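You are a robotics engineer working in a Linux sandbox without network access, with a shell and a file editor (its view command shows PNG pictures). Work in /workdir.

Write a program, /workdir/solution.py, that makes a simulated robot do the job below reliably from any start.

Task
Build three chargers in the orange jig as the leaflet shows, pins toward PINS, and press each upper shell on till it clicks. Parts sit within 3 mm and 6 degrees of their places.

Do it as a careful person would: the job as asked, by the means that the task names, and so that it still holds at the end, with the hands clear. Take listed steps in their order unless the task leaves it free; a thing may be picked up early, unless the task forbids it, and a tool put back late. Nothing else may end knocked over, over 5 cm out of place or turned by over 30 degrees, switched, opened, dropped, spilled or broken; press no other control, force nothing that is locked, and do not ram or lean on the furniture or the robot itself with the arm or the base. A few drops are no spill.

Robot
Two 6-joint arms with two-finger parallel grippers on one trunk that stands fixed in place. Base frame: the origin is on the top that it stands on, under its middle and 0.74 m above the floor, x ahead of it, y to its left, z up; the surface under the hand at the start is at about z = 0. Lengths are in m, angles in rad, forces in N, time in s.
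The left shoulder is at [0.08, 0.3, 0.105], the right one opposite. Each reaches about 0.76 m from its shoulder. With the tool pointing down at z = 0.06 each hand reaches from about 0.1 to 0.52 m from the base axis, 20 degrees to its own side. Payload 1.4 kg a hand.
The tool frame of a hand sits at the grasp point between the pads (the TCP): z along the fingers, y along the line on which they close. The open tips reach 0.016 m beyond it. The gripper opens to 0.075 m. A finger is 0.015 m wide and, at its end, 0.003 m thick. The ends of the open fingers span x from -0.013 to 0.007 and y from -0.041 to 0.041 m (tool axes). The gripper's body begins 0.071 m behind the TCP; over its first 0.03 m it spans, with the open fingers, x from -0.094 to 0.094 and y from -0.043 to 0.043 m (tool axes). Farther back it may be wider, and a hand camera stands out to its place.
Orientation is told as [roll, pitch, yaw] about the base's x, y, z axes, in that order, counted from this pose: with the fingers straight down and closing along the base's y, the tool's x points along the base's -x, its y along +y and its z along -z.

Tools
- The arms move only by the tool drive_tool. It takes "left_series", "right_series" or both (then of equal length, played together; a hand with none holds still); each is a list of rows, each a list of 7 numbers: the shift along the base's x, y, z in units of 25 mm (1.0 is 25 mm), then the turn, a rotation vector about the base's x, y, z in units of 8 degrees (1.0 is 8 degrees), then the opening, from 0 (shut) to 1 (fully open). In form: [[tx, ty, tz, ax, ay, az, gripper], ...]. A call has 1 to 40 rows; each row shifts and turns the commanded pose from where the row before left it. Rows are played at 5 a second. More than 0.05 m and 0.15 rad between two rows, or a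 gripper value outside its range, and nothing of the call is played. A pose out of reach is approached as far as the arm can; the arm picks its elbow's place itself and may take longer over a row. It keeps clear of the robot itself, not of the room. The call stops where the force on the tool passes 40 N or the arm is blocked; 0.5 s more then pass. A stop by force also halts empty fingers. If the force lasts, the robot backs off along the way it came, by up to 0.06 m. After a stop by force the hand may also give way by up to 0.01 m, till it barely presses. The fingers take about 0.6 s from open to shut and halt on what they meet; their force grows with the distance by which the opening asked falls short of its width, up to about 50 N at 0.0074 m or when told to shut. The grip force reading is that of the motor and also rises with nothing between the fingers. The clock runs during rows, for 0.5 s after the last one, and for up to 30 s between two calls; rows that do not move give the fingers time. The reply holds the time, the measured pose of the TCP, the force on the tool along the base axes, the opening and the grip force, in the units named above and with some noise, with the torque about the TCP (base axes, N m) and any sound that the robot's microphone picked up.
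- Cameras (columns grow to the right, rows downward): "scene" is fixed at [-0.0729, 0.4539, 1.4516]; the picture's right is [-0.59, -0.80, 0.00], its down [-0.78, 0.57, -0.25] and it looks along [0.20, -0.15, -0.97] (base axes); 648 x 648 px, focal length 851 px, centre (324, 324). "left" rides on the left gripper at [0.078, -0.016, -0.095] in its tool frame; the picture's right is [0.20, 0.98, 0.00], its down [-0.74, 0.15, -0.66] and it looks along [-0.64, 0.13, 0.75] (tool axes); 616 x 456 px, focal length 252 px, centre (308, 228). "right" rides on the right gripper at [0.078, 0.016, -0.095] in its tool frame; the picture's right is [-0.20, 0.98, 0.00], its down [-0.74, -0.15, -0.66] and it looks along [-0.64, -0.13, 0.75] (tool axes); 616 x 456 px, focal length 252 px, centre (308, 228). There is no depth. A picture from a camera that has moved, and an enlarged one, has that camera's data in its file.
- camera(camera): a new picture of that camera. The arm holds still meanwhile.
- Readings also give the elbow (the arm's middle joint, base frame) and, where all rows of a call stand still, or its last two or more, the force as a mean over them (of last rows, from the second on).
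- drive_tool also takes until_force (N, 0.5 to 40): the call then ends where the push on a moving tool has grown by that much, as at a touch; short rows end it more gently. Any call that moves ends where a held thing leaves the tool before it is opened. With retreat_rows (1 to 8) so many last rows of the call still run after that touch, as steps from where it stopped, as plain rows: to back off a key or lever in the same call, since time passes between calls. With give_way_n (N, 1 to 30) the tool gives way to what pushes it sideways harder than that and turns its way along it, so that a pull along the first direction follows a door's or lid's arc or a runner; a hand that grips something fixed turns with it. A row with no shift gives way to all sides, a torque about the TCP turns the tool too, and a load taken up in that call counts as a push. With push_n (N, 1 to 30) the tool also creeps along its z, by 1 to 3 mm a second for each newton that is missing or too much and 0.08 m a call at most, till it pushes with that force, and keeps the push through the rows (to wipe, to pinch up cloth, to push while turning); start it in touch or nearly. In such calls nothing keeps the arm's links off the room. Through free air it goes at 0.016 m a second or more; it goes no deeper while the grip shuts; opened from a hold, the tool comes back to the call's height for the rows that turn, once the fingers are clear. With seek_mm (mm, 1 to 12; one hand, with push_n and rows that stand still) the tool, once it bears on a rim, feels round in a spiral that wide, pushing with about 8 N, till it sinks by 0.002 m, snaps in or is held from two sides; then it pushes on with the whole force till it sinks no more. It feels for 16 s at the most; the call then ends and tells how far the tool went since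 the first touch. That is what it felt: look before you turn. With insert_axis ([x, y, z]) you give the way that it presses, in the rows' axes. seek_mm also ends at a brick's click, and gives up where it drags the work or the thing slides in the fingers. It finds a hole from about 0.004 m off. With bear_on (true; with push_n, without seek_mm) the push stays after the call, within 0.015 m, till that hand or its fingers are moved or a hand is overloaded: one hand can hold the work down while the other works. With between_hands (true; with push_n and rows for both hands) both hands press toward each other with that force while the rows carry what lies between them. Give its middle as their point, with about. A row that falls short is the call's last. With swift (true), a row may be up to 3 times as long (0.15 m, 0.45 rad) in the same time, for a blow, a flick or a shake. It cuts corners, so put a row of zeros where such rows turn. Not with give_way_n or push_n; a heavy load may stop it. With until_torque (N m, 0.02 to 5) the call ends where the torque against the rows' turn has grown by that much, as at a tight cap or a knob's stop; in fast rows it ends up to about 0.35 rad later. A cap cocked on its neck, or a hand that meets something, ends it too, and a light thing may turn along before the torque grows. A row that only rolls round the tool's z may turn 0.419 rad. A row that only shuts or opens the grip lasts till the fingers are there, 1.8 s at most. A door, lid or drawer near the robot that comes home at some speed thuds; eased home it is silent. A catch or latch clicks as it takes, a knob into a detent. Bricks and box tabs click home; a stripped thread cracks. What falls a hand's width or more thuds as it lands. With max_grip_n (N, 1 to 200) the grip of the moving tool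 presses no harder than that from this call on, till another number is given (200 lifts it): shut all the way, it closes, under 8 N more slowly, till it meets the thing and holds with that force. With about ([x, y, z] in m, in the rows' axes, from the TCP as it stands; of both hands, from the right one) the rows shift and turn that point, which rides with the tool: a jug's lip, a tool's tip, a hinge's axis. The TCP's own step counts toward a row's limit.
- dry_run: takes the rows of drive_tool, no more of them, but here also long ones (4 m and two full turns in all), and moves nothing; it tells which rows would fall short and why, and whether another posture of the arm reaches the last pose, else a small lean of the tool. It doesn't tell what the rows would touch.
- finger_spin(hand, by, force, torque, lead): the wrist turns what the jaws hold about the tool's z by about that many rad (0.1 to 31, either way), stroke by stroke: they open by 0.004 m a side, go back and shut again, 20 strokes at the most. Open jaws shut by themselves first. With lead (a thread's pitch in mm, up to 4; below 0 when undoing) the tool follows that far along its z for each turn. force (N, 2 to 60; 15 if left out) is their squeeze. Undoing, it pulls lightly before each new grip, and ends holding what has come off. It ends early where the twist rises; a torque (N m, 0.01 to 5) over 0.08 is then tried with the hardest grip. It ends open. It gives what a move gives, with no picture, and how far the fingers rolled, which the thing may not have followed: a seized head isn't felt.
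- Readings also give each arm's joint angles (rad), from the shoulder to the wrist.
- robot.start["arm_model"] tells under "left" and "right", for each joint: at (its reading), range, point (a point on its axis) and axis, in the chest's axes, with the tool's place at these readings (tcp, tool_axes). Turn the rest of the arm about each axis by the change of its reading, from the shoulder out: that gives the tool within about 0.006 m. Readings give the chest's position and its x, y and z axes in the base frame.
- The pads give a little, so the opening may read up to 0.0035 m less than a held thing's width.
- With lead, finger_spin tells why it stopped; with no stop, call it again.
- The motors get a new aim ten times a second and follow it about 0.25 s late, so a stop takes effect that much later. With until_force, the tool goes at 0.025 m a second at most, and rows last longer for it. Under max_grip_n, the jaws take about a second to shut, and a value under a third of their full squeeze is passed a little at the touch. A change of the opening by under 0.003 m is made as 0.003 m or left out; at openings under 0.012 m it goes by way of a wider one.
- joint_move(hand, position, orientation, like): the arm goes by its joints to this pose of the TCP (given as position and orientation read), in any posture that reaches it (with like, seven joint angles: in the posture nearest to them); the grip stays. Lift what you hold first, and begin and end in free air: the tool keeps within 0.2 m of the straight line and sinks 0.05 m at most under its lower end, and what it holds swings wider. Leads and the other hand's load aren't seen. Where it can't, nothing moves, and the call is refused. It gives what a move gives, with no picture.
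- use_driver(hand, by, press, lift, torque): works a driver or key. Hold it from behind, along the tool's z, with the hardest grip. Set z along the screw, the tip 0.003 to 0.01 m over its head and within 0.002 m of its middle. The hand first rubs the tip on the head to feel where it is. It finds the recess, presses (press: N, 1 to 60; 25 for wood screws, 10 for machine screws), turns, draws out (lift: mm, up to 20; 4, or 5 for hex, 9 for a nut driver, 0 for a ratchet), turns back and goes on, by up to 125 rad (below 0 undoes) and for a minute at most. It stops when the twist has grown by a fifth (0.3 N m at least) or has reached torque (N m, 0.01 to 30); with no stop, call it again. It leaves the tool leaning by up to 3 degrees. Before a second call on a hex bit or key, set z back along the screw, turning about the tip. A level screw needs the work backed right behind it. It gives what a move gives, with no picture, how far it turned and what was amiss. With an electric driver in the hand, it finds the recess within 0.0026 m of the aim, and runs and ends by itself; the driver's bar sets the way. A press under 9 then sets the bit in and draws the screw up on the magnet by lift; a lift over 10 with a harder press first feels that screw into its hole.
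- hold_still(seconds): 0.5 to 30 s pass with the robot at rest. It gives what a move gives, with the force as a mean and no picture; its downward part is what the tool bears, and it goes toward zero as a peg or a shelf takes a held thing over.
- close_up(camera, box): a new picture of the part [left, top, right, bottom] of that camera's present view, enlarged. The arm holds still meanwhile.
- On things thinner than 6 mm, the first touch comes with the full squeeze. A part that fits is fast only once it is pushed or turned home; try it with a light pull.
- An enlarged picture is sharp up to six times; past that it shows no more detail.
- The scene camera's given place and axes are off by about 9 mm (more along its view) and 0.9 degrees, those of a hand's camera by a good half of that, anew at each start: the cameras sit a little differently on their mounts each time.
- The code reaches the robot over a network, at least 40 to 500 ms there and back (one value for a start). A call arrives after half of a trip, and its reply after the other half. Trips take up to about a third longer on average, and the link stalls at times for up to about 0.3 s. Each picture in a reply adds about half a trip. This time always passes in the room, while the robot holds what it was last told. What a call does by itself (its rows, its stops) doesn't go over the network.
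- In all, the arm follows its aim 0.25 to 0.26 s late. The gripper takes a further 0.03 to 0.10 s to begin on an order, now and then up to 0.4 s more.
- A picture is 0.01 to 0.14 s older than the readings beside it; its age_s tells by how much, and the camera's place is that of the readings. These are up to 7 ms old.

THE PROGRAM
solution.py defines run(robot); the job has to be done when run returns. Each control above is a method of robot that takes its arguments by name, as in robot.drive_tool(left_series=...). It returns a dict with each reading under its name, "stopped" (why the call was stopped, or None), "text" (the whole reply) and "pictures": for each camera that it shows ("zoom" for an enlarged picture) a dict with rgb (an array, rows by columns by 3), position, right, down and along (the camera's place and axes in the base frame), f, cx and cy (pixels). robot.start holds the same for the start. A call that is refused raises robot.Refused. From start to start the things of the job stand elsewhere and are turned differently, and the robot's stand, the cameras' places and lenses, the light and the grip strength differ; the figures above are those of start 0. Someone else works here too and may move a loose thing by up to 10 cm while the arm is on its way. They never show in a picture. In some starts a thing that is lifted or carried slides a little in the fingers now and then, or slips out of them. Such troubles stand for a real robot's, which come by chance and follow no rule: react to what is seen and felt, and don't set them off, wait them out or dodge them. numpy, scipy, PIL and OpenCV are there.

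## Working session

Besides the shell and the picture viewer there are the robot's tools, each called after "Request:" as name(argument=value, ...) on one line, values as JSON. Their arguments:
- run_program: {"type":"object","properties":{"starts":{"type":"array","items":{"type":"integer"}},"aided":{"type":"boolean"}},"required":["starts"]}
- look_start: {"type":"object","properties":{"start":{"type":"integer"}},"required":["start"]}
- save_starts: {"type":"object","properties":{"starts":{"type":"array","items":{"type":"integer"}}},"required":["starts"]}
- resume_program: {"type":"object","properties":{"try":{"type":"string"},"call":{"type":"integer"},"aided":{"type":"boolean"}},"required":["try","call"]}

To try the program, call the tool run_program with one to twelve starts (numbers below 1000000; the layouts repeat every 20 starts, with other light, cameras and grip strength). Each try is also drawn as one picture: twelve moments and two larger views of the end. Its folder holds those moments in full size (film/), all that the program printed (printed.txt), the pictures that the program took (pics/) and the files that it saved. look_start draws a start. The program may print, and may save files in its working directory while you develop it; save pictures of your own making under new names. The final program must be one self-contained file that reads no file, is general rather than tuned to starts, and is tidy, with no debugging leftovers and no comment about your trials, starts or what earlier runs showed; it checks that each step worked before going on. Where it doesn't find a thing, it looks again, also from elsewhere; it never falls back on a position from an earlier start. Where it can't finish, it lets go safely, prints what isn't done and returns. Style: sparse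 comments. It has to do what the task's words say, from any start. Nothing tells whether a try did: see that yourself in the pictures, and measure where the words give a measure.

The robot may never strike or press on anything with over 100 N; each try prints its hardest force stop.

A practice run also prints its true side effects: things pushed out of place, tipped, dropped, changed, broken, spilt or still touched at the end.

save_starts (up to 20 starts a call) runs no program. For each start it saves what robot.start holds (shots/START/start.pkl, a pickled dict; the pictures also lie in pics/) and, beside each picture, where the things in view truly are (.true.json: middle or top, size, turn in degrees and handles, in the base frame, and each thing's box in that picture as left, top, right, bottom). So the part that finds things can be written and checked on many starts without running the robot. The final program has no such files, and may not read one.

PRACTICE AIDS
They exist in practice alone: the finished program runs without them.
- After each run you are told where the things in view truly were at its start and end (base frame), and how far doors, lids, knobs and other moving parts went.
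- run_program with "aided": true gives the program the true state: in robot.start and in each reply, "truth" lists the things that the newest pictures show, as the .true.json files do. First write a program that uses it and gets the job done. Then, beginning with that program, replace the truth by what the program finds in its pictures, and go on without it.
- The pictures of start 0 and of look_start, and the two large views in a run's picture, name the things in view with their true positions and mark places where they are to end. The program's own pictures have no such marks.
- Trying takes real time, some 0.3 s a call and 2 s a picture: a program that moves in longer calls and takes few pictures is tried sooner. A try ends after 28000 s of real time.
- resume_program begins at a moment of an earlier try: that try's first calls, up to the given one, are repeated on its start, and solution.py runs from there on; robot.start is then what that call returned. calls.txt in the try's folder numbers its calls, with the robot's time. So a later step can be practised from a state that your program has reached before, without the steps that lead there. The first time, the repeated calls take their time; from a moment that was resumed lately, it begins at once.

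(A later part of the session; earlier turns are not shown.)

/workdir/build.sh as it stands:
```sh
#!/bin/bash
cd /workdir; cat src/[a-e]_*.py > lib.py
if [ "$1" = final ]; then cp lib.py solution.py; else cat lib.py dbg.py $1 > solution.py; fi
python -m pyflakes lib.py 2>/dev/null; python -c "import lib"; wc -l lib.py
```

```bash
cd /workdir && cat src/c_vision.py src/d_arm.py
```

```text
# ---------------------------------------------------------------- vision

def tone(rgb):
    return np.log(np.maximum(rgb, 0) + 20.0)


def greenish(rgb):
    return (rgb[..., 1] > 1.35 * rgb[..., 0] + 3) & (rgb[..., 1] > 1.15 * rgb[..., 2])


@dataclass
class Fit:
    at: np.ndarray
    doubt: np.ndarray   # covariance of a shift and turn in the thing's own frame
    share: float        # of the expected edge points, how many were found
    count: int

    @property
    def evidence(self):
        return (self.share - 0.5) * self.count


class View:
    """A picture, the camera's pose, and the things that are expected in it."""

    def __init__(self, raw, camera=None, things=()):
        self.smooth = cv2.GaussianBlur(np.asarray(raw["rgb"], np.float32), (0, 0), 0.7)
        self.f = raw["f"]
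        self.centre = np.array([raw["cx"], raw["cy"]]) - 0.5
        self.size = np.array(self.smooth.shape[1::-1])
        self.told = frame(raw["position"], [raw["right"], raw["down"], raw["along"]])
        self.camera = self.told if camera is None else camera
        self.things = list(things)
        self.gradients = {}

    def project(self, pts):
        pts = put(inv(self.camera), pts)
        return self.f * pts[..., :2] / np.maximum(pts[..., 2:], 1e-3) + self.centre

    def rays(self, uv):
        rays = np.concatenate([(uv - self.centre) / self.f, np.ones(uv.shape[:-1] + (1,))], -1)
        return unit(rays) @ self.camera[:3, :3].T

    def onto(self, uv, height):
        """Where pixels lie on a level plane."""
        rays, eye = self.rays(uv), self.camera[:3, 3]
        return eye + rays * (height - eye[2]) / np.minimum(rays[..., 2:], -0.05)

    def inside(self, uv, margin=0):
        return ((uv >= margin) & (uv <= self.size - 1 - margin)).all(-1)

    def sample(self, uv):
        return cv2.remap(self.smooth, uv.astype(np.float32), None, cv2.INTER_LINEAR, borderMode=cv2.BORDER_REPLICATE)

    def colours(self, pts):
        """The colours at points, and which of them are in the picture."""
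        uv = self.project(pts)
        return self.sample(uv.reshape(-1, uv.shape[-2], 2)).reshape(pts.shape), self.inside(uv)

    def trace(self, things, uv):
        """Depth, colour and the number of the thing that each pixel should show."""
        rays = self.rays(uv)
        depth, owner = np.full(len(rays), 1e4), np.full(len(rays), -1)
        colour = np.tile(np.array(GROUND, float), (len(rays), 1))
        for k, thing in enumerate(things):
            d, c = thing.shape.cast(put(inv(thing.at), self.camera[:3, 3]), rays @ thing.at[:3, :3])
            hit = d < depth
            depth[hit], colour[hit], owner[hit] = d[hit], c[hit], k
        return depth, colour, owner

    def edge_points(self, shape, at, gap=6):
        """Points along the edges that face the camera, their normals in the picture, and their edges' numbers."""
        eye = put(inv(at), self.camera[:3, 3])
        a, b, n1, n2, bevel = np.split(shape.edges, [3, 6, 9, 12], axis=1)
        f1, f2 = ((eye - a) * n1).sum(1), ((eye - a) * n2).sum(1)
        reach = np.linalg.norm(np.cross(unit(b - a), eye - a), axis=1)
        ahead = inv(self.camera) @ at
        seen = (np.maximum(f1, f2) > 0) & (put(ahead, a)[:, 2] > 10) & (put(ahead, b)[:, 2] > 10)
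        # A broken edge shows at its outer line against the background, else at its lower line.
        inward = np.where(np.minimum(f1, f2) > 0.05 * reach, n1[:, 2] > n2[:, 2], np.abs(f1) > np.abs(f2))
        shift = -bevel * np.where(inward[:, None], n1, n2)
        a, b = (a + shift)[seen], (b + shift)[seen]
        along = self.project(put(at, b)) - self.project(put(at, a))
        count = ((np.linalg.norm(along, axis=1) - 2) // gap).clip(0, 150).astype(int)
        edge = np.repeat(np.arange(len(a)), count)
        t = (np.arange(len(edge)) - np.repeat(np.cumsum(count) - count, count) + 0.7) / (count[edge] + 0.4)
        pts = a[edge] + t[:, None] * (b - a)[edge]
        keep = self.inside(self.project(put(at, pts)), 4)
        return pts[keep], unit(along[edge])[keep] @ [[0, 1], [-1, 0]], edge[keep]

    def edges(self, thing, at, gap=6):
        """The edge points of a thing that would show at this pose, with the step in tone across each."""
        pts, normal, edge = self.edge_points(thing.shape, at, gap)
        uv, far = self.project(put(at, pts)), np.linalg.norm(put(at, pts) - self.camera[:3, 3], axis=1)
        aside = 1.2 + 0.5 * self.f / far[:, None]
        things = [Thing(thing.shape, at)] + [t for t in self.things if t is not thing]
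        depth, colour, owner = self.trace(things, np.vstack([uv - aside * normal, uv + aside * normal]))
        depth, colour, owner = depth.reshape(2, -1), colour.reshape(2, -1, 3), owner.reshape(2, -1)
        slack = 1.5 + 4 * aside[:, 0] * far / self.f
        mine = ((owner == 0) & (np.abs(depth - far) < slack)).any(0) & (depth.min(0) > far - slack)
        step = tone(colour[1]) - tone(colour[0])
        keep = mine & (np.linalg.norm(step, axis=1) > 0.3)
        return pts[keep], normal[keep], step[keep], edge[keep]

    def hits(self, uv, normal, step, reach):
        """The offsets along each normal at which the expected step peaks, and their quality from 0 to 1."""
        offsets = np.arange(-reach - 1.5, reach + 1.6, 0.5)
        line = uv[:, None] + offsets[:, None] * normal[:, None]
        along = (normal @ [[0, 1], [-1, 0]])[:, None]
        colour = sum(self.sample(line + s * along) for s in (-2.2, -0.7, 0.7, 2.2)) / 4
        before, after = colour[:, :-4], colour[:, 4:]
        change, way = (after - before) / ((before + after) / 2 + 20), unit(step)[:, None]
        strength = (change * way).sum(2)
        strength = np.minimum(strength, 2 * strength - 0.5 * np.linalg.norm(change, axis=2))
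        slope = ((after - before) * way).sum(2)
        left, mid, right = slope[:, :-2], slope[:, 1:-1], slope[:, 2:]
        peak = (mid > left) & (mid >= right) & (mid > 3)
        quality = np.where(peak, strength[:, 1:-1] / (0.12 + 0.2 * np.linalg.norm(step, axis=1)[:, None]), 0).clip(0)
        at = offsets[3:-3] + 0.25 * (left - right) / np.where(peak, left - 2 * mid + right, -1)
        best = np.argsort(-quality, axis=1)[:, :3]
        quality = np.take_along_axis(quality, best, 1)
        quality = quality / np.maximum(quality[:, :1], 1)
        return np.take_along_axis(at, best, 1), np.where(quality > 0.15, quality, 0)

    def fit(self, thing, at, slack, reaches=(7, 4, 2)):
        """Moves a thing from `at` till its edges lie on those pictured; `slack` is its doubt in each of six ways."""
        x, prior = np.zeros(6), np.diag(1 / np.square(slack))
        for reach in reaches:
            T = at @ pose(x[:3], x[3:])
            pts, normal, step, edge = self.edges(thing, T)
            if len(pts) < 6:
                return Fit(at, np.linalg.inv(prior), 0, 0)
            offsets, quality = self.hits(self.project(put(T, pts)), normal, step, reach)
            J = slopes(lambda d: (self.project(put(T @ pose(d[:3], d[3:]), pts)) * normal).sum(1), 6)
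            # The errors along one edge are alike, so a long edge counts for less than its points.
            worth = np.minimum(1, (4 / np.bincount(edge)[edge]) ** 0.5)
            for blur in np.geomspace(0.6 * reach, max(0.6, 0.2 * reach), 7):
                like = quality * np.exp(-0.5 * (offsets / blur) ** 2)
                miss = (like * offsets).sum(1) / (like.sum(1) + 1e-9)
                weight = worth * like.sum(1) / (like.sum(1) + 0.15) / blur ** 2
                H = prior + J.T @ (J * weight[:, None])
                change = np.linalg.solve(H, J.T @ (weight * miss) - prior @ x)
                x, offsets = x + change, offsets - (J @ change)[:, None]
        found = np.minimum(1, 2 * (quality * (np.abs(offsets) < 1.2)).max(1))
        return Fit(at @ pose(x[:3], x[3:]), np.linalg.inv(H), float(found.mean()), len(pts))

    def scores(self, thing, at, poses, blur):
        """How well the edges that show at one pose fit the picture under each of many poses near it."""
        if blur not in self.gradients:
            soft = tone(cv2.GaussianBlur(self.smooth, (0, 0), blur))
            self.gradients[blur] = np.dstack([cv2.Sobel(soft, cv2.CV_32F, *d) for d in ((1, 0), (0, 1))]) * blur / 3
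        pts, normal, step, _ = self.edges(thing, at, gap=3 * blur)
        size = np.linalg.norm(step, axis=1, keepdims=True)
        probe = (normal[:, :, None] * unit(step)[:, None]).reshape(-1, 6) / (0.12 + 0.2 * size)
        scores = []
        for some in np.array_split(poses, len(poses) // 1000 + 1):
            uv = self.project(pts @ some[:, :3, :3].transpose(0, 2, 1) + some[:, None, :3, 3])
            ok = self.inside(uv)
            column, row = np.rint(uv * ok[..., None]).astype(int).transpose(2, 0, 1)
            seen = np.einsum("nkc,kc->nk", self.gradients[blur][row, column], probe.astype(np.float32))
            scores.append((np.tanh(seen) * ok).sum(1) / (len(pts) + 5))
        return np.concatenate(scores)

    def best_fit(self, thing, groups, slack, blur, most=3):
        """Fits a thing from the likeliest of many poses, which come in groups of similar ones."""
        ranked = []
        for poses in groups:
            scores = self.scores(thing, poses[len(poses) // 2], poses, blur)
            ranked.append((scores.max(), poses[scores.argmax()]))
        ranked.sort(key=lambda entry: -entry[0])
        fits = [self.fit(thing, at, slack, (2.5 * blur, 4, 2)) for _, at in ranked[:most]]
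        return max(fits, key=lambda fit: fit.evidence)

    def search(self, thing, at, slack, spread, headings=(0,)):
        """Finds a thing that lies within `spread` of a pose and within 15 degrees of one of the headings."""
        scale = self.f / np.linalg.norm((at - self.camera)[:3, 3])
        blur = float(np.clip(round(2 * scale) / 2, 1, 4))
        step = 1.5 * blur / scale
        shifts = np.array([flat(x, y, 0) for x, y, _ in box(span(spread, step), span(spread, step), [0])]) - np.eye(4)
        turns = span(0.27, min(0.13, 3 * step / thing.shape.size.max()))
        groups = [np.concatenate([at @ flat(0, 0, 0, h + turn) + shifts for turn in turns]) for h in headings]
        return self.best_fit(thing, groups, slack, blur, most=4)

    def patches(self, kind):
        """Poses of the patches that stand out in a kind's tint and have about its size."""
        bright = tone(self.smooth) @ np.array(kind.tint, np.float32)
        length, breadth, height = kind.shape.size
        eye, found = self.camera[:3, 3], []
        for level in np.linspace(np.median(bright), bright.max(), 12)[1:-1]:
            for outline in cv2.findContours((bright > level).astype(np.uint8), cv2.RETR_LIST, cv2.CHAIN_APPROX_SIMPLE)[0]:
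                if cv2.contourArea(outline) < 20:
                    continue
                pts = self.onto(outline[:, 0].astype(float), TRAY_FLOOR + 0.6 * height)
                (x, y), sides, _ = cv2.minAreaRect(pts[:, :2].astype(np.float32))
                slant = np.hypot(x - eye[0], y - eye[1]) / eye[2]
                extra = np.sort(sides) - np.sort([length, breadth])
                fits = (extra < 8 + height * slant).all() and max(sides) > 0.8 * max(length, breadth) and extra[0] > -22
                if fits and slant < 1.8 and all(apart(flat(x, y, 0), other) > 5 for other in found):
                    found.append(flat(x, y, TRAY_FLOOR))
        return found


# ---------------------------------------------------------------- the arms

class Chain:
    """An arm's kinematics, from the model that the robot gives at the start."""

    JOINTS = [0, 1, 3, 4, 5, 6]

    def __init__(self, model, chest):
        self.rest = np.array(model["at"])[self.JOINTS]
        self.low, self.high = np.array(model["range"])[self.JOINTS].T
        self.points = put(chest, np.array(model["point"])[self.JOINTS] * 1000)
        self.axes = unit(np.array(model["axis"])[self.JOINTS]) @ chest[:3, :3].T
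        self.tool = chest @ frame(model["tcp"], model["tool_axes"])

    def forward(self, q):
        """The tool's pose, and how each joint shifts and turns it."""
        T, spots = np.eye(4), []
        for point, axis, angle in zip(self.points, self.axes, q - self.rest):
            spots.append((put(T, point), T[:3, :3] @ axis))
            step = pose(turn=axis * angle)
            step[:3, 3] = point - step[:3, :3] @ point
            T = T @ step
        T = T @ self.tool
        points, axes = np.array(spots).transpose(1, 0, 2)
        return T, np.vstack([np.cross(axes, T[:3, 3] - points).T, axes.T])

    def solve(self, goal, q):
        """Joint angles for a tool pose, and by how much they miss it."""
        weight = np.array([1, 1, 1, 200, 200, 200])
        for _ in range(25):
            T, J = self.forward(q)
            miss = shift_between(T, goal) * weight
            if np.linalg.norm(miss) < 0.01:
                break
            J = J * weight[:, None]
            step = np.linalg.solve(J.T @ J + 30 * np.eye(6), J.T @ miss)
            q = np.clip(q + step / max(1, 2.5 * np.abs(step).max()), self.low, self.high)
        return q, np.linalg.norm(miss)


class Arm:
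    """Moves a hand to true poses, learning how its readings err and how its joints trail their aim."""

    # Errors of the readings: the base's shift, the tool's shift, the joints' offsets, the joints' play.
    DOUBT = np.r_[12, 12, 1.5, 2, 2, 2, 0.025, 0.015, 0.02, 0.04, 0.04, 0.04, 0.003, 0.002, 0.002, 0.003, 0.003, 0.003]
    FRICTION = np.array([4, 11, 7, 5, 6, 6]) / 1000
    SCATTER = np.array([1.3, 2.8, 3.2, 2.8, 2, 2]) / 1000
    TRAVEL, SQUEEZE = 80, 20

    def __init__(self, robot, name):
        self.robot, self.name = robot, name
        start = robot.start
        self.chain = Chain(start["arm_model"][name], frame(start["chest position"], start["chest axes"]))
        self.base = self.chain.points[0] * [1, 1, 0]
        self.error, self.doubt = np.zeros(18), np.diag(self.DOUBT ** 2)
        self.sag, self.friction = np.zeros(6), self.FRICTION.copy()
        self.q = self.q_seen = self.chain.rest
        self.take(start)
        self.aim, self.opening = self.q, min(self.width, 75)
        self.mount = inv(self.read) @ View(start["pictures"][name]).told
        self.held, self.grip = None, None

    def take(self, reply):
        self.reply = reply
        turn = Rot.from_euler("xyz", reply[self.name + "_orientation"]).as_rotvec()
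        self.read = pose(np.array(reply[self.name + "_position"]) * 1000, turn) @ FINGERS_DOWN
        self.q = self.chain.solve(self.read, np.array(reply[self.name + "_joint angles"])[Chain.JOINTS])[0]
        self.width = reply[self.name + "_width"] * 1000

    def tool(self, change=0):
        e = self.error + change
        return pose(e[:3]) @ self.chain.forward(self.q + e[6:12] + e[12:])[0] @ pose(e[3:6])

    def joints_for(self, goal, near=None):
        e = self.error
        if near is None:
            near = np.array([-self.bearing(goal), 0.5, 1.3, 1.3, np.pi / 2, 0])
        q, miss = self.chain.solve(pose(-e[:3]) @ goal @ pose(-e[3:6]), near + e[6:12] + e[12:])
        return q - e[6:12] - e[12:], miss

    def bearing(self, T):
        return np.arctan2(T[1, 3] - self.base[1], T[0, 3] - self.base[0])

    def reaches(self, goal):
        """Whether the hand gets to a pose with some room to spare, and to travel height over it."""
        outward = np.array([np.cos(self.bearing(goal)), np.sin(self.bearing(goal)), 0])
        for T in (pose(15 * outward) @ goal, pose(-15 * outward) @ goal, raised(goal, self.TRAVEL - goal[2, 3])):
            q, miss = self.joints_for(T)
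            if miss > 0.5 or (np.minimum(q - self.chain.low, self.chain.high - q) < 0.06).any():
                return False
        return True

    def learn(self, thing_at, fit, ways=slice(6)):
        """Corrects the readings by a thing of known pose that was fitted from the present camera pose."""
        in_tool = inv(self.tool()) @ fit.at
        miss = lambda change: twist(inv(self.tool(change) @ in_tool) @ thing_at)[ways]
        noise = (fit.doubt + np.diag([0.1, 0.1, 0.1, 0.001, 0.001, 0.001]) ** 2)[ways, ways]
        change = np.zeros(18)
        for _ in range(2):
            H = slopes(lambda d: miss(change + d), 18)
            gain = self.doubt @ H.T @ np.linalg.inv(H @ self.doubt @ H.T + noise)
            change = gain @ (H @ change - miss(change))
        self.error, self.doubt = self.error + change, self.doubt - gain @ H @ self.doubt

    def picture(self, focus=None):
        """A view through the hand's camera, enlarged on the points given."""
        kept = np.r_[np.ones(12), 0.8 * np.exp(-np.abs(self.q - self.q_seen).max() / 0.2) * np.ones(6)]
        self.error, self.q_seen = kept * self.error, self.q
        self.doubt = self.doubt * np.outer(kept, kept) + np.diag((1.0002 - kept ** 2) * self.DOUBT ** 2)
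        if focus is None:
            raw = self.robot.camera(camera=self.name)["pictures"][self.name]
        else:
            whole = View(self.robot.start["pictures"][self.name], self.tool() @ self.mount)
            uv = whole.project(focus)
            half = whole.size / 2 * np.clip(((np.ptp(uv, axis=0) + 30) / whole.size).max(), 0.4, 1)
            middle = np.clip((uv.min(0) + uv.max(0)) / 2, half, whole.size - half)
            corners = [int(round(v)) for v in np.r_[middle - half, middle + half]]
            raw = self.robot.close_up(camera=self.name, box=corners)["pictures"]["zoom"]
        return View(raw, self.tool() @ self.mount, [Thing(finger_shape(self.width), self.tool())])

    def calibrate(self):
        """Finds how the camera sits on the hand from the outline of the fingers."""
        for opening, shift in ((75, 6), (30, 1), (75, 0.5)):
            self.open(opening)
            view = self.picture(put(self.tool(), box((7, -20), (-48, 48), (FINGERTIP, -25))))
            fingers = view.things[0]
            steps = span(2.5 * shift, 1.5)
            shifts = box(steps, steps, [0])
            groups = [np.array([pose(view.camera[:3, :3] @ np.add(s, (0, 0, z))) @ fingers.at for s in shifts])
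                      for z in span(2 * shift, 3)]
            fit = view.best_fit(fingers, groups, [shift] * 3 + [0.004] * 3, blur=3)
            if fit.share < 0.5:
                raise Trouble("the fingers don't show against the background")
            self.mount = inv(fit.at) @ view.camera

    def play(self, path, opening=None, **options):
        """Drives the aim through joint angles, a row each, and then sets the fingers."""
        rows, last = [], self.chain.forward(self.aim)[0]
        for q in path:
            T = self.chain.forward(q)[0]
            step = shift_between(last, T)
            parts = int(max(np.linalg.norm(step[:3]) / 45, np.linalg.norm(step[3:]) / 0.14)) + 1
            rows += [[*(step[:3] / 25 / parts), *(np.degrees(step[3:]) / 8 / parts), self.opening / 75]] * parts
            last = T
        self.aim, self.opening = path[-1], self.opening if opening is None else opening
        rows.append([0] * 6 + [self.opening / 75])
        for first in range(0, len(rows), 40):
            series = {self.name + "_series": np.array(rows[first:first + 40]).tolist()}
            self.take(self.robot.drive_tool(**series, **options))
            if self.reply["stopped"]:
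                self.aim = self.q
                return

    def reach_for(self, q, joints=True, via=(), free=True):
        """Moves the chosen joints to q, aiming beyond it by their friction."""
        start = self.q
        way = np.sign(q - (via[-1] if len(via) else start)) * joints
        aim = np.where(joints, q + self.sag + way * self.friction, start + self.sag)
        self.play([v + self.sag for v in via] + [aim])
        if self.reply["stopped"]:
            raise Trouble("the arm was stopped: " + str(self.reply["stopped"]))
        if free:
            short = np.clip((q - self.q) * joints, -0.015, 0.015)
            self.sag = self.sag + 0.3 * short
            self.friction = np.clip(self.friction + 0.1 * way * short, 0.4 * self.FRICTION, 2.5 * self.FRICTION)

    def line(self, goal, speed, start=None):
        """Joint angles on the way to a pose, swinging round the arm's base; `speed` is in mm a row."""
        q = self.q if start is None else start
        ends = [self.chain.forward(j)[0] for j in (q, self.joints_for(goal)[0])]
        bearings = [self.bearing(T) for T in ends]
        A, B = [flat(0, 0, 0, -b) @ pose(-self.base) @ T for b, T in zip(bearings, ends)]
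        step, swing = shift_between(A, B), bearings[1] - bearings[0]
        yaws = [yaw_of(T @ FINGERS_DOWN) for T in (A, B)]
        lean = twist(inv(flat(0, 0, 0, -yaws[0]) @ A) @ flat(0, 0, 0, -yaws[1]) @ B)[3:]
        length = np.linalg.norm(np.r_[step[:3], swing * max(A[0, 3], B[0, 3]), 250 * np.diff(yaws), 250 * lean])
        path = []
        for t in np.linspace(0, 1, int(1.3 * length / speed) + 2)[1:]:
            t = t - 0.6 * np.sin(2 * np.pi * t) / (2 * np.pi)
            T = flat(0, 0, 0, t * (yaws[1] - yaws[0])) @ A @ pose(turn=t * lean)
            T[:3, 3] = A[:3, 3] + t * step[:3]
            q = self.chain.solve(flat(*self.base, bearings[0] + t * swing) @ T, q)[0]
            path.append(q)
        return path

    def go(self, goal, speed=6, free=True):
        path = self.line(goal, speed)
        self.reach_for(path[-1], via=path[:-1], free=free)

    def travel(self, goal):
        """Goes up to travel height, across, and down to the goal."""
        path = [self.q]
        if self.tool()[2, 3] < self.TRAVEL - 5:
            path += self.line(raised(self.tool(), self.TRAVEL - self.tool()[2, 3]), 14)
        path += self.line(raised(goal, max(0, self.TRAVEL - goal[2, 3])), 28, path[-1])
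        if goal[2, 3] < self.TRAVEL:
            path += self.line(goal, 12, path[-1])
        self.reach_for(path[-1], via=path[1:-1])

    def miss(self, goal, point):
        return shift_between(self.tool() @ point, goal @ point)

    def nudge(self, goal, point, weights, free=True):
        """A small step toward a pose, by those joints that promise the least error at `point` of the tool."""
        T, J = self.chain.forward(self.q)
        J[:3] += np.cross(J[3:].T, T[:3, :3] @ point[:3, 3]).T
        J, miss = J * np.array(weights)[:, None], self.miss(goal, point) * weights
        options = []
        for joints in np.array(list(itertools.product((False, True), repeat=6)))[1:]:
            step = np.linalg.lstsq(J * joints, miss, rcond=None)[0]
            scatter = np.square(J * joints * self.SCATTER).sum()
            options.append((np.square(J @ step - miss).sum() + scatter, step, joints))
        _, step, joints = min(options, key=lambda option: option[0])
        self.reach_for(self.q + step, joints, free=free)

    def settle(self, goal, point, weights, tries=6):
        """Nudges till the weighted error is under one."""
        for _ in range(tries):
            if np.linalg.norm(self.miss(goal, point) * weights) < 1:
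                break
            self.nudge(goal, point, weights)

    def open(self, opening):
        if abs(opening - self.opening) > 1:
            self.play([self.q + self.sag], opening, max_grip_n=self.SQUEEZE)
```

```bash
cd /workdir && cat src/e_job.py dbg.py
```

```text
# ---------------------------------------------------------------- the job

RESTING = (8, 8, 2.5, 0.012, 0.012, 0.1)
ASTRAY = (8, 8, 4, 0.05, 0.05, 0.1)
ALL_ROUND = np.arange(12) * np.pi / 6


def hold(kind, turn, lean):
    """The tool's pose in the frame of a part that it grips."""
    tips = flat(*kind.tips, turn) @ pose((0, 0, 5 * abs(np.sin(lean))), (0, -lean, 0))
    return tips @ flat(0, 0, FINGERTIP) @ FINGERS_DOWN


def level(T, height):
    return flat(T[0, 3], T[1, 3], height, yaw_of(T))


def corners(thing):
    return put(thing.at, thing.shape.pts)


def jig_guesses(view):
    """Where a jig-sized patch of orange shows, likeliest first."""
    x, y = np.meshgrid(np.arange(0, 640, 4.0), np.arange(-700, 700, 4.0), indexing="ij")
    rgb, seen = view.colours(np.dstack([x, y, np.full_like(x, JIG_TOP)]))
    orange = (rgb[..., 0] > 1.4 * rgb[..., 1]) & (rgb[..., 0] > 1.6 * rgb[..., 2]) & (rgb[..., 0] > 40)
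    votes = (seen * (1.0 * orange - greenish(rgb))).astype(np.float32)
    u, v = np.meshgrid(span(144, 4), span(144, 4), indexing="ij")
    yaws = span(np.pi / 2, 0.035)
    sums = np.array([cv2.filter2D(votes, -1, ((np.abs(u * np.cos(a) + v * np.sin(a)) < 76)
                                              & (np.abs(v * np.cos(a) - u * np.sin(a)) < 118)).astype(np.float32))
                     for a in yaws])
    sums[:, (x < 150) | (x > 480)] = 0
    for _ in range(2):
        k, i, j = np.unravel_index(sums.argmax(), sums.shape)
        if sums[k, i, j] > 600:
            yield flat(x[i, j], y[i, j], JIG_TOP, yaws[k])
        sums[:, np.hypot(x - x[i, j], y - y[i, j]) < 250] = 0


class Station:
    def __init__(self, robot):
        self.robot = robot
        self.arms = [Arm(robot, "left"), Arm(robot, "right")]
        self.jig = None
        self.loose, self.views = [], []
        self.bays = [{} for _ in BAYS]
        self.closed = set()
        self.active = None

    # -- looking

    def lookout(self, arm, x, y, back=60):
        """A pose from which the hand's camera overlooks a place."""
        bearing = arm.bearing(flat(x, y, 0))
        radius = np.clip(np.hypot(x - arm.base[0], y - arm.base[1]) - back, 185, 360)
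        return flat(*arm.base, bearing) @ flat(radius, 0, 135) @ FINGERS_DOWN

    def nearest(self, at):
        return min(self.arms, key=lambda arm: apart(pose(arm.base), at))

    def park(self, arm):
        arm.travel(self.lookout(arm, arm.base[0] + 100, 1.4 * arm.base[1]))

    def use(self, arm):
        if self.active not in (None, arm):
            self.park(self.active)
        self.active = arm
        return arm

    def look(self, arm, focus=None):
        view = arm.picture(focus)
        view.things += [self.jig] * (self.jig is not None) + self.loose + [p for b in self.bays for p in b.values()]
        self.refresh(arm, view)
        return view

    def refresh(self, arm, view):
        view.things[0].at, view.camera = arm.tool(), arm.tool() @ arm.mount
        if arm.held:
            arm.held.at = arm.tool() @ arm.grip

    def overlook(self, x, y):
        arm = self.use(self.nearest(flat(x, y, 0)))
        arm.travel(self.lookout(arm, x, y))
        return self.look(arm)

    def first_sight(self, arm, jig, turns):
        """Fits the jig from a hand whose readings are not corrected yet."""
        self.use(arm).travel(self.lookout(arm, *jig.at[:2, 3], back=20))
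        view = self.look(arm)
        steps = span(0.15, 0.015)
        swings = np.array([view.camera @ pose(turn=s) @ inv(view.camera) for s in box(steps, steps, [0])])
        ray = (jig.at - view.camera)[:3, 3]
        fits = []
        for turn in turns:
            groups = [np.concatenate([swings @ pose(far * ray) @ jig.at @ flat(0, 0, 0, turn + yaw)
                                      for yaw in span(0.11, 0.035)]) for far in (-0.06, 0, 0.06)]
            fits.append(view.best_fit(jig, groups, (20, 20, 20, 0.1, 0.1, 0.1), blur=3))
        best = int(np.argmax([fit.evidence for fit in fits]))
        if fits[best].share < 0.6 or fits[best].count < 60:
            return False
        jig.at = jig.at @ flat(0, 0, 0, turns[best])
        arm.learn(jig.at, fits[best])
        return True

    def find_jig(self):
        views = itertools.chain([View(self.robot.camera(camera="scene")["pictures"]["scene"])],
                                (self.overlook(300, y) for y in (150, -150, 350, -350, 0)))
        for view in views:
            for at in jig_guesses(view):
                jig, near = Thing(jig_shape(), at), self.nearest(at)
                if self.first_sight(near, jig, (0, np.pi)):
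                    self.jig = jig
                    self.first_sight(self.arms[near is self.arms[0]], jig, (0,))
                    return
        raise Trouble("the jig wasn't found")

    def floor_under(self, view, at, kind):
        x, y = kind.shape.size[:2] / 2 + 8
        around = [(u * x, v * y, 0) for u, v, _ in box(span(1, 0.25), span(1, 0.25), [0]) if max(abs(u), abs(v)) == 1]
        rgb, seen = view.colours(put(at, around))
        return 0 if (greenish(rgb) & seen).sum() > 0.6 * seen.sum() else TRAY_FLOOR

    def spot_parts(self, view, kind):
        """The parts of a kind that a view shows and that aren't known yet."""
        found = []
        known = self.loose + [p for bay in self.bays for p in bay.values()]
        for at in view.patches(kind):
            if apart(at, self.jig.at) > 560 or any(apart(at, p.at) < 15 for p in known if p.kind is kind):
                continue
            part = Thing(kind.shape, at, kind)
            fit = view.search(part, at, RESTING, 10, ALL_ROUND)
            if fit.share > 0.72 and fit.count >= 10:
                part.at = fit.at
                found.append((fit.evidence, part))
        for _, part in sorted(found, key=lambda entry: -entry[0]):
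            if all(apart(part.at, other.at) > 20 for other in self.loose):
                part.at = level(part.at, self.floor_under(view, part.at, kind))
                self.loose.append(part)

    def stock(self, kind, count, near=None):
        """The loose parts of a kind; looks about while fewer than `count` are known."""
        places = [put(self.jig.at, (x, side * y, 0))[:2] for y in (300, 200, 420, 0) for side in (1, -1)[:1 + (y > 0)]
                  for x in (-50, 90)]
        if near is not None:
            places = [near[:2, 3]] + sorted(places, key=lambda p: np.linalg.norm(p - near[:2, 3]))
        fresh = places if near is not None else places[len(self.views):]
        for view in itertools.chain(self.views[:] if near is None else [], (self.overlook(*p) for p in fresh)):
            if near is None and view not in self.views:
                self.views.append(view)
            self.spot_parts(view, kind)
            if sum(p.kind is kind for p in self.loose) >= count:
                break
        return [p for p in self.loose if p.kind is kind]

    def sight_jig(self, arm, view):
        fit = view.fit(self.jig, self.jig.at, (4, 4, 4, 0.015, 0.015, 0.015), (10, 5, 2))
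        if fit.share < 0.7:
            fit = max(fit, view.search(self.jig, self.jig.at, (5, 5, 5, 0.02, 0.02, 0.02), 12), key=lambda f: f.share)
        if fit.share < 0.45:
            raise Trouble("the jig isn't where it was")
        arm.learn(self.jig.at, fit)
        self.refresh(arm, view)

    def sight_held(self, arm, view):
        part = arm.held
        slack = (2, 0.5, 2, 0.012, 0.03, 0.012)
        fit = view.fit(part, part.at, slack)
        if fit.share < 0.7:
            about = pose(part.kind.tips)
            shifts = [pose(s) @ about for s in box(span(12, 1.5), [0], span(7, 1.5))]
            groups = [np.array([part.at @ s @ pose(turn=(0, tilt, 0)) @ inv(about) for s in shifts])
                      for tilt in span(0.5, 0.08)]
            fit = max(fit, view.best_fit(part, groups, slack, blur=3), key=lambda f: f.share)
        if fit.share < 0.45:
            raise Trouble(f"the {part.kind.name} doesn't show in the fingers")
        part.at, arm.grip = fit.at, inv(arm.tool()) @ fit.at

    def sight_bay(self, arm, bay, part):
        """Looks at a bay and at the part that the hand holds or has let go there."""
        centre = self.jig.at @ flat(0, BAYS[bay], 0)
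        view = self.look(arm, np.vstack([put(centre, box((-62, 62), (-30, 30), (0, 16))), corners(part)]))
        self.sight_jig(arm, view)
        if arm.held:
            self.sight_held(arm, view)
        return view

    # -- planning

    def seat(self, kind, bay):
        return self.jig.at @ flat(0, BAYS[bay], 0) @ pose(kind.seat)

    def ways(self, kind, at, leans):
        """The arms and holds with which a part at a pose can be reached, the most upright first."""
        for lean, turn in itertools.product(leans, (0, np.pi)):
            for arm in sorted(self.arms, key=lambda a: apart(pose(a.base), at)):
                if apart(pose(arm.base), at) < 540 + 250 * lean and arm.reaches(at @ hold(kind, turn, lean)):
                    yield arm, hold(kind, turn, lean), lean

    def direct(self, kind, at, goal):
        return next((way for way in self.ways(kind, at, (0, 0.17)) if way[0].reaches(goal @ way[1])), None)

    def next_move(self, kind, parts, bays):
        plans = [[self.direct(kind, part.at, self.seat(kind, bay)) for bay in bays] for part in parts]
        cost = np.array([[(1000 * plan[2] if plan else 2000) + (apart(part.at, self.seat(kind, bay)) / 100) ** 2
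                          for plan, bay in zip(row, bays)] for row, part in zip(plans, parts)])
        i, j = min(zip(*linear_sum_assignment(cost)), key=lambda pair: cost[pair])
        return parts[i], bays[j], plans[i][j]

    def stopover(self, part, goal):
        """An arm, a hold and a bare place on the table from which the part can then be taken to its goal."""
        kind = part.kind
        ways = list(self.ways(kind, part.at, (0, 0.17, 0.3, 0.42)))
        length, breadth = kind.shape.size[:2] / 2
        room = box(np.linspace(-length - 12, max(length, 25) + 12, 14), np.linspace(-breadth - 18, breadth + 18, 9), [0])
        for x, y in ((170, 0), (170, 130), (170, -130), (430, 0), (430, 150), (430, -150)):
            view = self.overlook(x, y)
            spots = [flat(x + u, y + v, 0, yaw) for u, v, yaw in box(span(40, 20), span(80, 20), span(1.6, 0.4))]
            spots = sorted((s for s in spots if np.hypot(*s[:2, 3]) > 155), key=lambda s: abs(yaw_of(s)) + apart(s, flat(x, y, 0)) / 100)
            for spot in spots:
                rgb, seen = view.colours(put(spot, room))
                if (greenish(rgb) & seen).all() and self.direct(kind, spot, goal):
                    for arm, grip, _ in ways:
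                        if arm.reaches(spot @ grip):
                            return arm, grip, spot
        raise Trouble(f"no way was found to bring the {kind.name} within reach")

    # -- handling

    def sight_loose(self, arm, part):
        view = self.look(arm, np.vstack([corners(part) + d for d in box((-15, 15), (-15, 15), [0])]))
        fit = view.search(part, part.at, RESTING, 14, (0, np.pi))
        if fit.share < 0.6:
            self.loose.remove(part)
            raise Trouble(f"the {part.kind.name} isn't where it was")
        arm.learn(level(fit.at, part.at[2, 3]), fit, slice(2, 5))
        part.at = arm.tool() @ arm.mount @ inv(view.camera) @ fit.at

    def pick(self, arm, part, grip):
        kind = part.kind
        self.use(arm).open(kind.width + 16)
        rise = max(kind.shape.size[2], 20) + 12 - kind.tips[2]
        arm.travel(raised(part.at @ grip, rise))
        for _ in range(3):
            self.sight_loose(arm, part)
            miss = arm.miss(raised(part.at @ grip, rise), np.eye(4))
            if np.abs(miss * [1, 1, 1, 50, 50, 80]).max() < 5:
                break
            arm.go(raised(part.at @ grip, rise))
        tips = flat(0, 0, FINGERTIP)
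        arm.go(part.at @ grip, 5)
        arm.settle(part.at @ grip, tips, (0.6, 0.6, 1.1, 30, 30, 35), tries=4)
        if abs(arm.miss(part.at @ grip, tips)[2]) > 2.5:
            raise Trouble(f"the fingers didn't get down beside the {kind.name}")
        arm.open(0)
        if not kind.width - 5 < arm.width < kind.width + 2:
            raise Trouble(f"the fingers missed the {kind.name}")
        off = twist(grip @ inv(arm.tool()) @ part.at)
        arm.held, arm.grip = part, inv(grip) @ pose(off[:3] * [1, 0, 1], off[3:] * [0, 1, 0])

    def release(self, arm):
        part = arm.held
        arm.open(part.kind.width + 7)
        arm.held = None
        arm.go(raised(arm.tool(), 24), 5, free=False)

    def set_down(self, arm, spot):
        part = arm.held
        arm.travel(raised(spot, 12) @ inv(arm.grip))
        self.sight_held(arm, self.look(arm, corners(part)))
        arm.go(raised(spot, -3) @ inv(arm.grip), 3, free=False)
        part.at = level(arm.tool() @ arm.grip, spot[2, 3])
        self.release(arm)

    def insert(self, arm, bay):
        part, kind = arm.held, arm.held.kind
        seat = self.seat(kind, bay)
        goal = lambda height: raised(seat, height) @ inv(arm.grip)
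        lever = max(25, kind.shape.size[0] / 2)
        weights = np.array([1, 1, 0.5, 25, 25, lever]) / 0.7
        arm.travel(goal(kind.entry + 14))
        for _ in range(4):
            self.sight_bay(arm, bay, part)
            arm.go(goal(kind.entry + 3), 4)
            for _ in range(4):
                arm.settle(goal(kind.entry + 3), arm.grip, weights)
                self.sight_bay(arm, bay, part)
                if np.linalg.norm(arm.miss(goal(kind.entry + 3), arm.grip) * weights) < 1.3:
                    break
            arm.nudge(goal(kind.entry - 2), arm.grip, weights, free=False)
            arm.go(goal(-3), 2.5, free=False)
            self.sight_bay(arm, bay, part)
            if self.seated(part, bay, 1.5):
                break
            arm.go(goal(kind.entry + 8), 5, free=False)
        else:
            raise Trouble(f"the {kind.name} won't go into its seat")
        self.release(arm)
        view = self.sight_bay(arm, bay, part)
        part.at = view.fit(part, part.at, (2, 2, 2, 0.03, 0.03, 0.03)).at
        if not self.seated(part, bay, 1.5):
            raise Trouble(f"the {kind.name} isn't seated")
        self.loose.remove(part)
        self.bays[bay][kind], part.at = part, seat

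    def seated(self, part, bay, within):
        rim = put(inv(self.seat(part.kind, bay)), corners(part)) - part.shape.pts
        return np.abs(rim[:, 2]).max() < within and np.abs(rim[:, :2]).max() < 2.2

    def fill(self, kind):
        missing = None
        for _ in range(14):
            bays = [k for k, bay in enumerate(self.bays) if kind not in bay]
            if not bays:
                return
            parts = [p for p in self.loose if p.kind is kind]
            if len(parts) < len(bays):
                parts = self.stock(kind, len(bays), missing)
            if not parts:
                break
            part, bay, plan = self.next_move(kind, parts, bays)
            try:
                if plan:
                    self.pick(plan[0], part, plan[1])
                    self.insert(plan[0], bay)
                else:
                    arm, grip, spot = self.stopover(part, self.seat(kind, bay))
                    self.pick(arm, part, grip)
                    self.set_down(arm, spot)
            except Trouble as trouble:
                print(f"{trouble}; trying again")
                missing = part.at
                raise
        raise Trouble(f"not every {kind.name} is in its place")

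    def build(self):
        for arm in self.arms:
            self.park(arm)
        for arm in self.arms:
            self.use(arm).travel(self.lookout(arm, arm.base[0] + 400, arm.base[1]))
            arm.calibrate()
        self.use(None)
        self.find_jig()
        for kind in STEPS:
            self.fill(kind)


def run(robot):
    station = Station(robot)
    try:
        station.build()
    except Trouble as trouble:
        print("Not done:", trouble)


# ---- development hooks
import pickle as _pk, time as _time, sys as _sys, traceback as _tb
np.set_printoptions(precision=2, suppress=True, linewidth=200)
_LOG = open("log.txt", "w"); _T0 = _time.time(); _REC = dict(calls=[], fits=[]); _N = [0]
def _log(*a): print(f"{_N[0]:4d} {_time.time()-_T0:6.0f}", *a, file=_LOG, flush=True)
_K = np.array([1, 1, 1, 1e3, 1e3, 1e3])
def _f(v): return " ".join(f"{x:.1f}" if i < 3 else f"{x:.0f}" for i, x in enumerate(np.asarray(v) * _K))
class _Robot:
    def __init__(s, r):
        s.r, s.start, s.Refused = r, r.start, r.Refused
        _REC["start"] = {k: v for k, v in r.start.items()}
    def __getattr__(s, name):
        def call(**kw):
            rep = getattr(s.r, name)(**kw); _N[0] += 1
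            rec = dict(rep); rec["pictures"] = {k: {a: b for a, b in p.items() if a != "rgb"} for k, p in rep.get("pictures", {}).items()}
            _REC["calls"].append((name, kw, rec))
            for p in rep.get("pictures", {}).values(): p["n"] = _N[0]
            ex = [l for l in rep["text"].split("\n") if l and not l.startswith(("left_", "right_", "chest", "time_s")) and "joints allow" not in l]
            if ex and name not in ("camera", "close_up"): _log("  TEXT", ex, rep["stopped"])
            return rep
        return call
def _wrap(cls, name, after=None, before=None):
    f = getattr(cls, name)
    def g(self, *a, **k):
        if before: before(self, *a, **k)
        r = f(self, *a, **k)
        if after: after(self, r, *a, **k)
        return r
    setattr(cls, name, g)
def _name(t): return t.kind.name if t.kind else "jig" if len(t.shape.solids) > 20 else "fingers"
_depth = [0]
def _vinit(s, r, raw, *a, **k): s.n = raw.get("n", 0)
_wrap(View, "__init__", _vinit)
def _rec(s, thing, fit, how):
    _REC["fits"].append(dict(n=s.n, name=_name(thing), at=fit.at, was=thing.at, share=fit.share, count=fit.count, camera=s.camera, how=how,
        things=[(_name(t), t.at) for t in s.things if t is not thing], width=2 * (s.things[0].shape.pts[:, 1].max() - 28) if s.things else 0))
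    _log(f"    {how} #{s.n} {_name(thing)} {fit.share:.2f}/{fit.count} at {fit.at[:3,3]} d {_f(twist(inv(thing.at) @ fit.at))}")
def _b(s, *a, **k): _depth[0] += 1
def _a(s, r, thing, *a, **k): _depth[0] -= 1; _rec(s, thing, r, "best")
_wrap(View, "best_fit", _a, _b)
_wrap(View, "fit", lambda s, r, thing, *a, **k: _depth[0] or _rec(s, thing, r, "fit"))
def _rf(s, r, q, joints=True, via=(), free=True):
    _log(f"   {s.name[0]} move{len(via)} {''.join(str(int(j)) for j in np.ones(6)*joints)} at {s.tool()[:3,3].round(1)} miss {_f(shift_between(s.read, s.chain.forward(q)[0]))} | dq {((q-s.q)*1e3).round()} sag {(s.sag*1e3).round()} F {s.reply[s.name+'_force']} w {s.width:.1f}")
_wrap(Arm, "reach_for", _rf)
_wrap(Arm, "open", lambda s, r, o: _log(f"   {s.name[0]} open {o} -> {s.width:.1f} {s.reply[s.name+'_gripper_force']}"))
_wrap(Arm, "calibrate", lambda s, r: _log("mount", _f(twist(s.mount))))
for _m in ("pick", "insert", "set_down", "release", "stock", "stopover", "find_jig", "press", "recover"):
    if hasattr(Station, _m):
        _wrap(Station, _m, before=lambda s, *a, _m=_m, **k: _log(_m.upper(), *[getattr(x, "name", None) or (_name(x) + str(x.at[:3, 3]) if isinstance(x, Thing) else x if isinstance(x, int) else "") for x in a]))
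_wrap(Station, "sight_bay", lambda s, r, arm, bay, part: _log(f"  bay {bay} {part.kind.name} off {_f(twist(inv(s.seat(part.kind, bay)) @ part.at))}" + (f" grip {_f(twist(inv(hold(part.kind, 0, 0)  ) @ inv(arm.grip)))}" if arm.held else "")))
_wrap(Station, "seated", lambda s, r, part, bay, *a: _log(f"  SEATED {r} {_f(twist(inv(s.seat(part.kind, bay)) @ part.at))}"))
_run = run
_print = print
def print(*a, **k):
    if "file" not in k: _log("PRINT", *a)
    _print(*a, **k)
def run(robot):
    try: _run(_Robot(robot))
    except BaseException: _log(_tb.format_exc()); raise
    finally: _pk.dump(_REC, open("rec.pkl", "wb")); _print(f"real {_time.time()-_T0:.0f} s, cpu {_time.process_time():.0f} s")
```

```bash
cd /workdir && ./build.sh
```

```text
1029 lib.py
```

Request:
run_program(starts=[27,28,45])

```text
start 27: the program ran to its end; ended at 128 s after 70 calls; force stops 0; side effects: case lower is still touched; picture: runs/010_start27/film.png
truly, at the start (base frame, m): lower shell middle [0.26, 0.256, 0.009], turned -72.0 degrees; charger board middle [0.372, 0.292, 0.013], turned -72.0 degrees; pin block middle [0.39, -0.158, 0.014], turned -100.0 degrees; port block middle [0.439, 0.314, 0.014], turned -72.0 degrees; heat shield middle [0.455, -0.169, 0.013], turned -100.0 degrees; lower shell middle [0.237, 0.328, 0.009], turned -72.0 degrees; charger board middle [0.349, 0.365, 0.013], turned -72.0 degrees; pin block middle [0.377, -0.233, 0.014], turned -100.0 degrees; port block middle [0.416, 0.386, 0.014], turned -72.0 degrees; heat shield middle [0.442, -0.244, 0.013], turned -100.0 degrees; lower shell middle [0.213, 0.4, 0.009], turned -72.0 degrees; charger board middle [0.325, 0.437, 0.013], turned -72.0 degrees; pin block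 middle [0.365, -0.308, 0.014], turned -100.0 degrees; port block middle [0.392, 0.459, 0.014], turned -72.0 degrees; heat shield middle [0.429, -0.319, 0.013], turned -100.0 degrees; upper shell middle [0.287, -0.141, 0.013], turned -100.0 degrees
truly, at the end (base frame, m): lower shell middle [0.26, 0.256, 0.009], turned -72.0 degrees; charger board middle [0.372, 0.292, 0.013], turned -72.0 degrees; pin block middle [0.39, -0.158, 0.014], turned -100.0 degrees; port block middle [0.439, 0.314, 0.014], turned -72.0 degrees; heat shield middle [0.455, -0.169, 0.013], turned -100.0 degrees; lower shell middle [0.306, 0.05, 0.039], turned -90.0 degrees; charger board middle [0.349, 0.365, 0.013], turned -72.0 degrees; pin block middle [0.377, -0.233, 0.014], turned -100.0 degrees; port block middle [0.416, 0.386, 0.014], turned -72.0 degrees; heat shield middle [0.442, -0.244, 0.013], turned -100.0 degrees; lower shell middle [0.213, 0.4, 0.009], turned -72.0 degrees; charger board middle [0.325, 0.437, 0.013], turned -72.0 degrees; pin block middle [0.365, -0.308, 0.014], turned -100.0 degrees; port block middle [0.392, 0.459, 0.014], turned -72.0 degrees; heat shield middle [0.429, -0.319, 0.013], turned -100.0 degrees; upper shell middle [0.287, -0.141, 0.013], turned -100.0 degrees
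the lower shell won't go into its seat; trying again
Not done: the lower shell won't go into its seat
real 166 s, cpu 7 s

start 28: the program ran to its end; ended at 113 s after 50 calls; force stops 0; side effects: none; picture: runs/010_start28/film.png
truly, at the start (base frame, m): lower shell middle [0.222, 0.354, 0.009], turned -98.0 degrees; charger board middle [0.338, 0.338, 0.013], turned -98.0 degrees; pin block middle [0.29, -0.038, 0.014], turned -87.0 degrees; port block middle [0.408, 0.329, 0.014], turned -98.0 degrees; heat shield middle [0.355, -0.034, 0.013], turned -87.0 degrees; lower shell middle [0.232, 0.43, 0.009], turned -98.0 degrees; charger board middle [0.349, 0.414, 0.013], turned -98.0 degrees; pin block middle [0.294, -0.114, 0.014], turned -87.0 degrees; port block middle [0.419, 0.404, 0.014], turned -98.0 degrees; heat shield middle [0.36, -0.11, 0.013], turned -87.0 degrees; lower shell middle [0.242, 0.505, 0.009], turned -98.0 degrees; charger board middle [0.359, 0.489, 0.013], turned -98.0 degrees; pin block middle [0.299, -0.19, 0.014], turned -87.0 degrees; port block middle [0.429, 0.48, 0.014], turned -98.0 degrees; heat shield middle [0.364, -0.186, 0.013], turned -87.0 degrees; upper shell middle [0.186, -0.044, 0.013], turned -87.0 degrees
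truly, at the end (base frame, m): lower shell middle [0.222, 0.354, 0.009], turned -98.0 degrees; charger board middle [0.338, 0.338, 0.013], turned -98.0 degrees; pin block middle [0.29, -0.038, 0.014], turned -87.0 degrees; port block middle [0.408, 0.329, 0.014], turned -98.0 degrees; heat shield middle [0.355, -0.034, 0.013], turned -87.0 degrees; lower shell middle [0.232, 0.43, 0.009], turned -98.0 degrees; charger board middle [0.349, 0.414, 0.013], turned -98.0 degrees; pin block middle [0.294, -0.114, 0.014], turned -87.0 degrees; port block middle [0.419, 0.404, 0.014], turned -98.0 degrees; heat shield middle [0.36, -0.11, 0.013], turned -87.0 degrees; lower shell middle [0.305, 0.228, 0.017], turned -90.0 degrees; charger board middle [0.359, 0.489, 0.013], turned -98.0 degrees; pin block middle [0.299, -0.19, 0.014], turned -87.0 degrees; port block middle [0.429, 0.48, 0.014], turned -98.0 degrees; heat shield middle [0.364, -0.186, 0.013], turned -87.0 degrees; upper shell middle [0.186, -0.044, 0.013], turned -87.0 degrees
the lower shell isn't seated; trying again
Not done: the lower shell isn't seated
real 137 s, cpu 10 s

start 45: the program ran to its end; ended at 126 s after 69 calls; force stops 0; side effects: case lower is still touched; picture: runs/010_start45/film.png
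truly, at the start (base frame, m): lower shell middle [0.248, 0.189, 0.009], turned -96.0 degrees; charger board middle [0.365, 0.177, 0.013], turned -96.0 degrees; pin block middle [0.312, -0.296, 0.014], turned -86.0 degrees; port block middle [0.436, 0.17, 0.014], turned -96.0 degrees; heat shield middle [0.377, -0.291, 0.013], turned -86.0 degrees; lower shell middle [0.255, 0.264, 0.009], turned -96.0 degrees; charger board middle [0.373, 0.253, 0.013], turned -96.0 degrees; pin block middle [0.318, -0.372, 0.014], turned -86.0 degrees; port block middle [0.443, 0.246, 0.014], turned -96.0 degrees; heat shield middle [0.383, -0.367, 0.013], turned -86.0 degrees; lower shell middle [0.263, 0.34, 0.009], turned -96.0 degrees; charger board middle [0.38, 0.328, 0.013], turned -96.0 degrees; pin block middle [0.324, -0.448, 0.014], turned -86.0 degrees; port block middle [0.451, 0.321, 0.014], turned -96.0 degrees; heat shield middle [0.389, -0.443, 0.013], turned -86.0 degrees; upper shell middle [0.208, -0.304, 0.013], turned -86.0 degrees
truly, at the end (base frame, m): lower shell middle [0.248, 0.189, 0.009], turned -96.0 degrees; charger board middle [0.365, 0.177, 0.013], turned -96.0 degrees; pin block middle [0.312, -0.296, 0.014], turned -86.0 degrees; port block middle [0.436, 0.17, 0.014], turned -96.0 degrees; heat shield middle [0.377, -0.291, 0.013], turned -86.0 degrees; lower shell middle [0.255, 0.264, 0.009], turned -96.0 degrees; charger board middle [0.373, 0.253, 0.013], turned -96.0 degrees; pin block middle [0.318, -0.372, 0.014], turned -86.0 degrees; port block middle [0.443, 0.246, 0.014], turned -96.0 degrees; heat shield middle [0.383, -0.367, 0.013], turned -86.0 degrees; lower shell middle [0.306, 0.027, 0.039], turned -90.0 degrees;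 charger board middle [0.38, 0.328, 0.013], turned -96.0 degrees; pin block middle [0.324, -0.448, 0.014], turned -86.0 degrees; port block middle [0.451, 0.321, 0.014], turned -96.0 degrees; heat shield middle [0.389, -0.443, 0.013], turned -86.0 degrees; upper shell middle [0.208, -0.304, 0.013], turned -86.0 degrees
the lower shell won't go into its seat; trying again
Not done: the lower shell won't go into its seat
real 166 s, cpu 7 s
```

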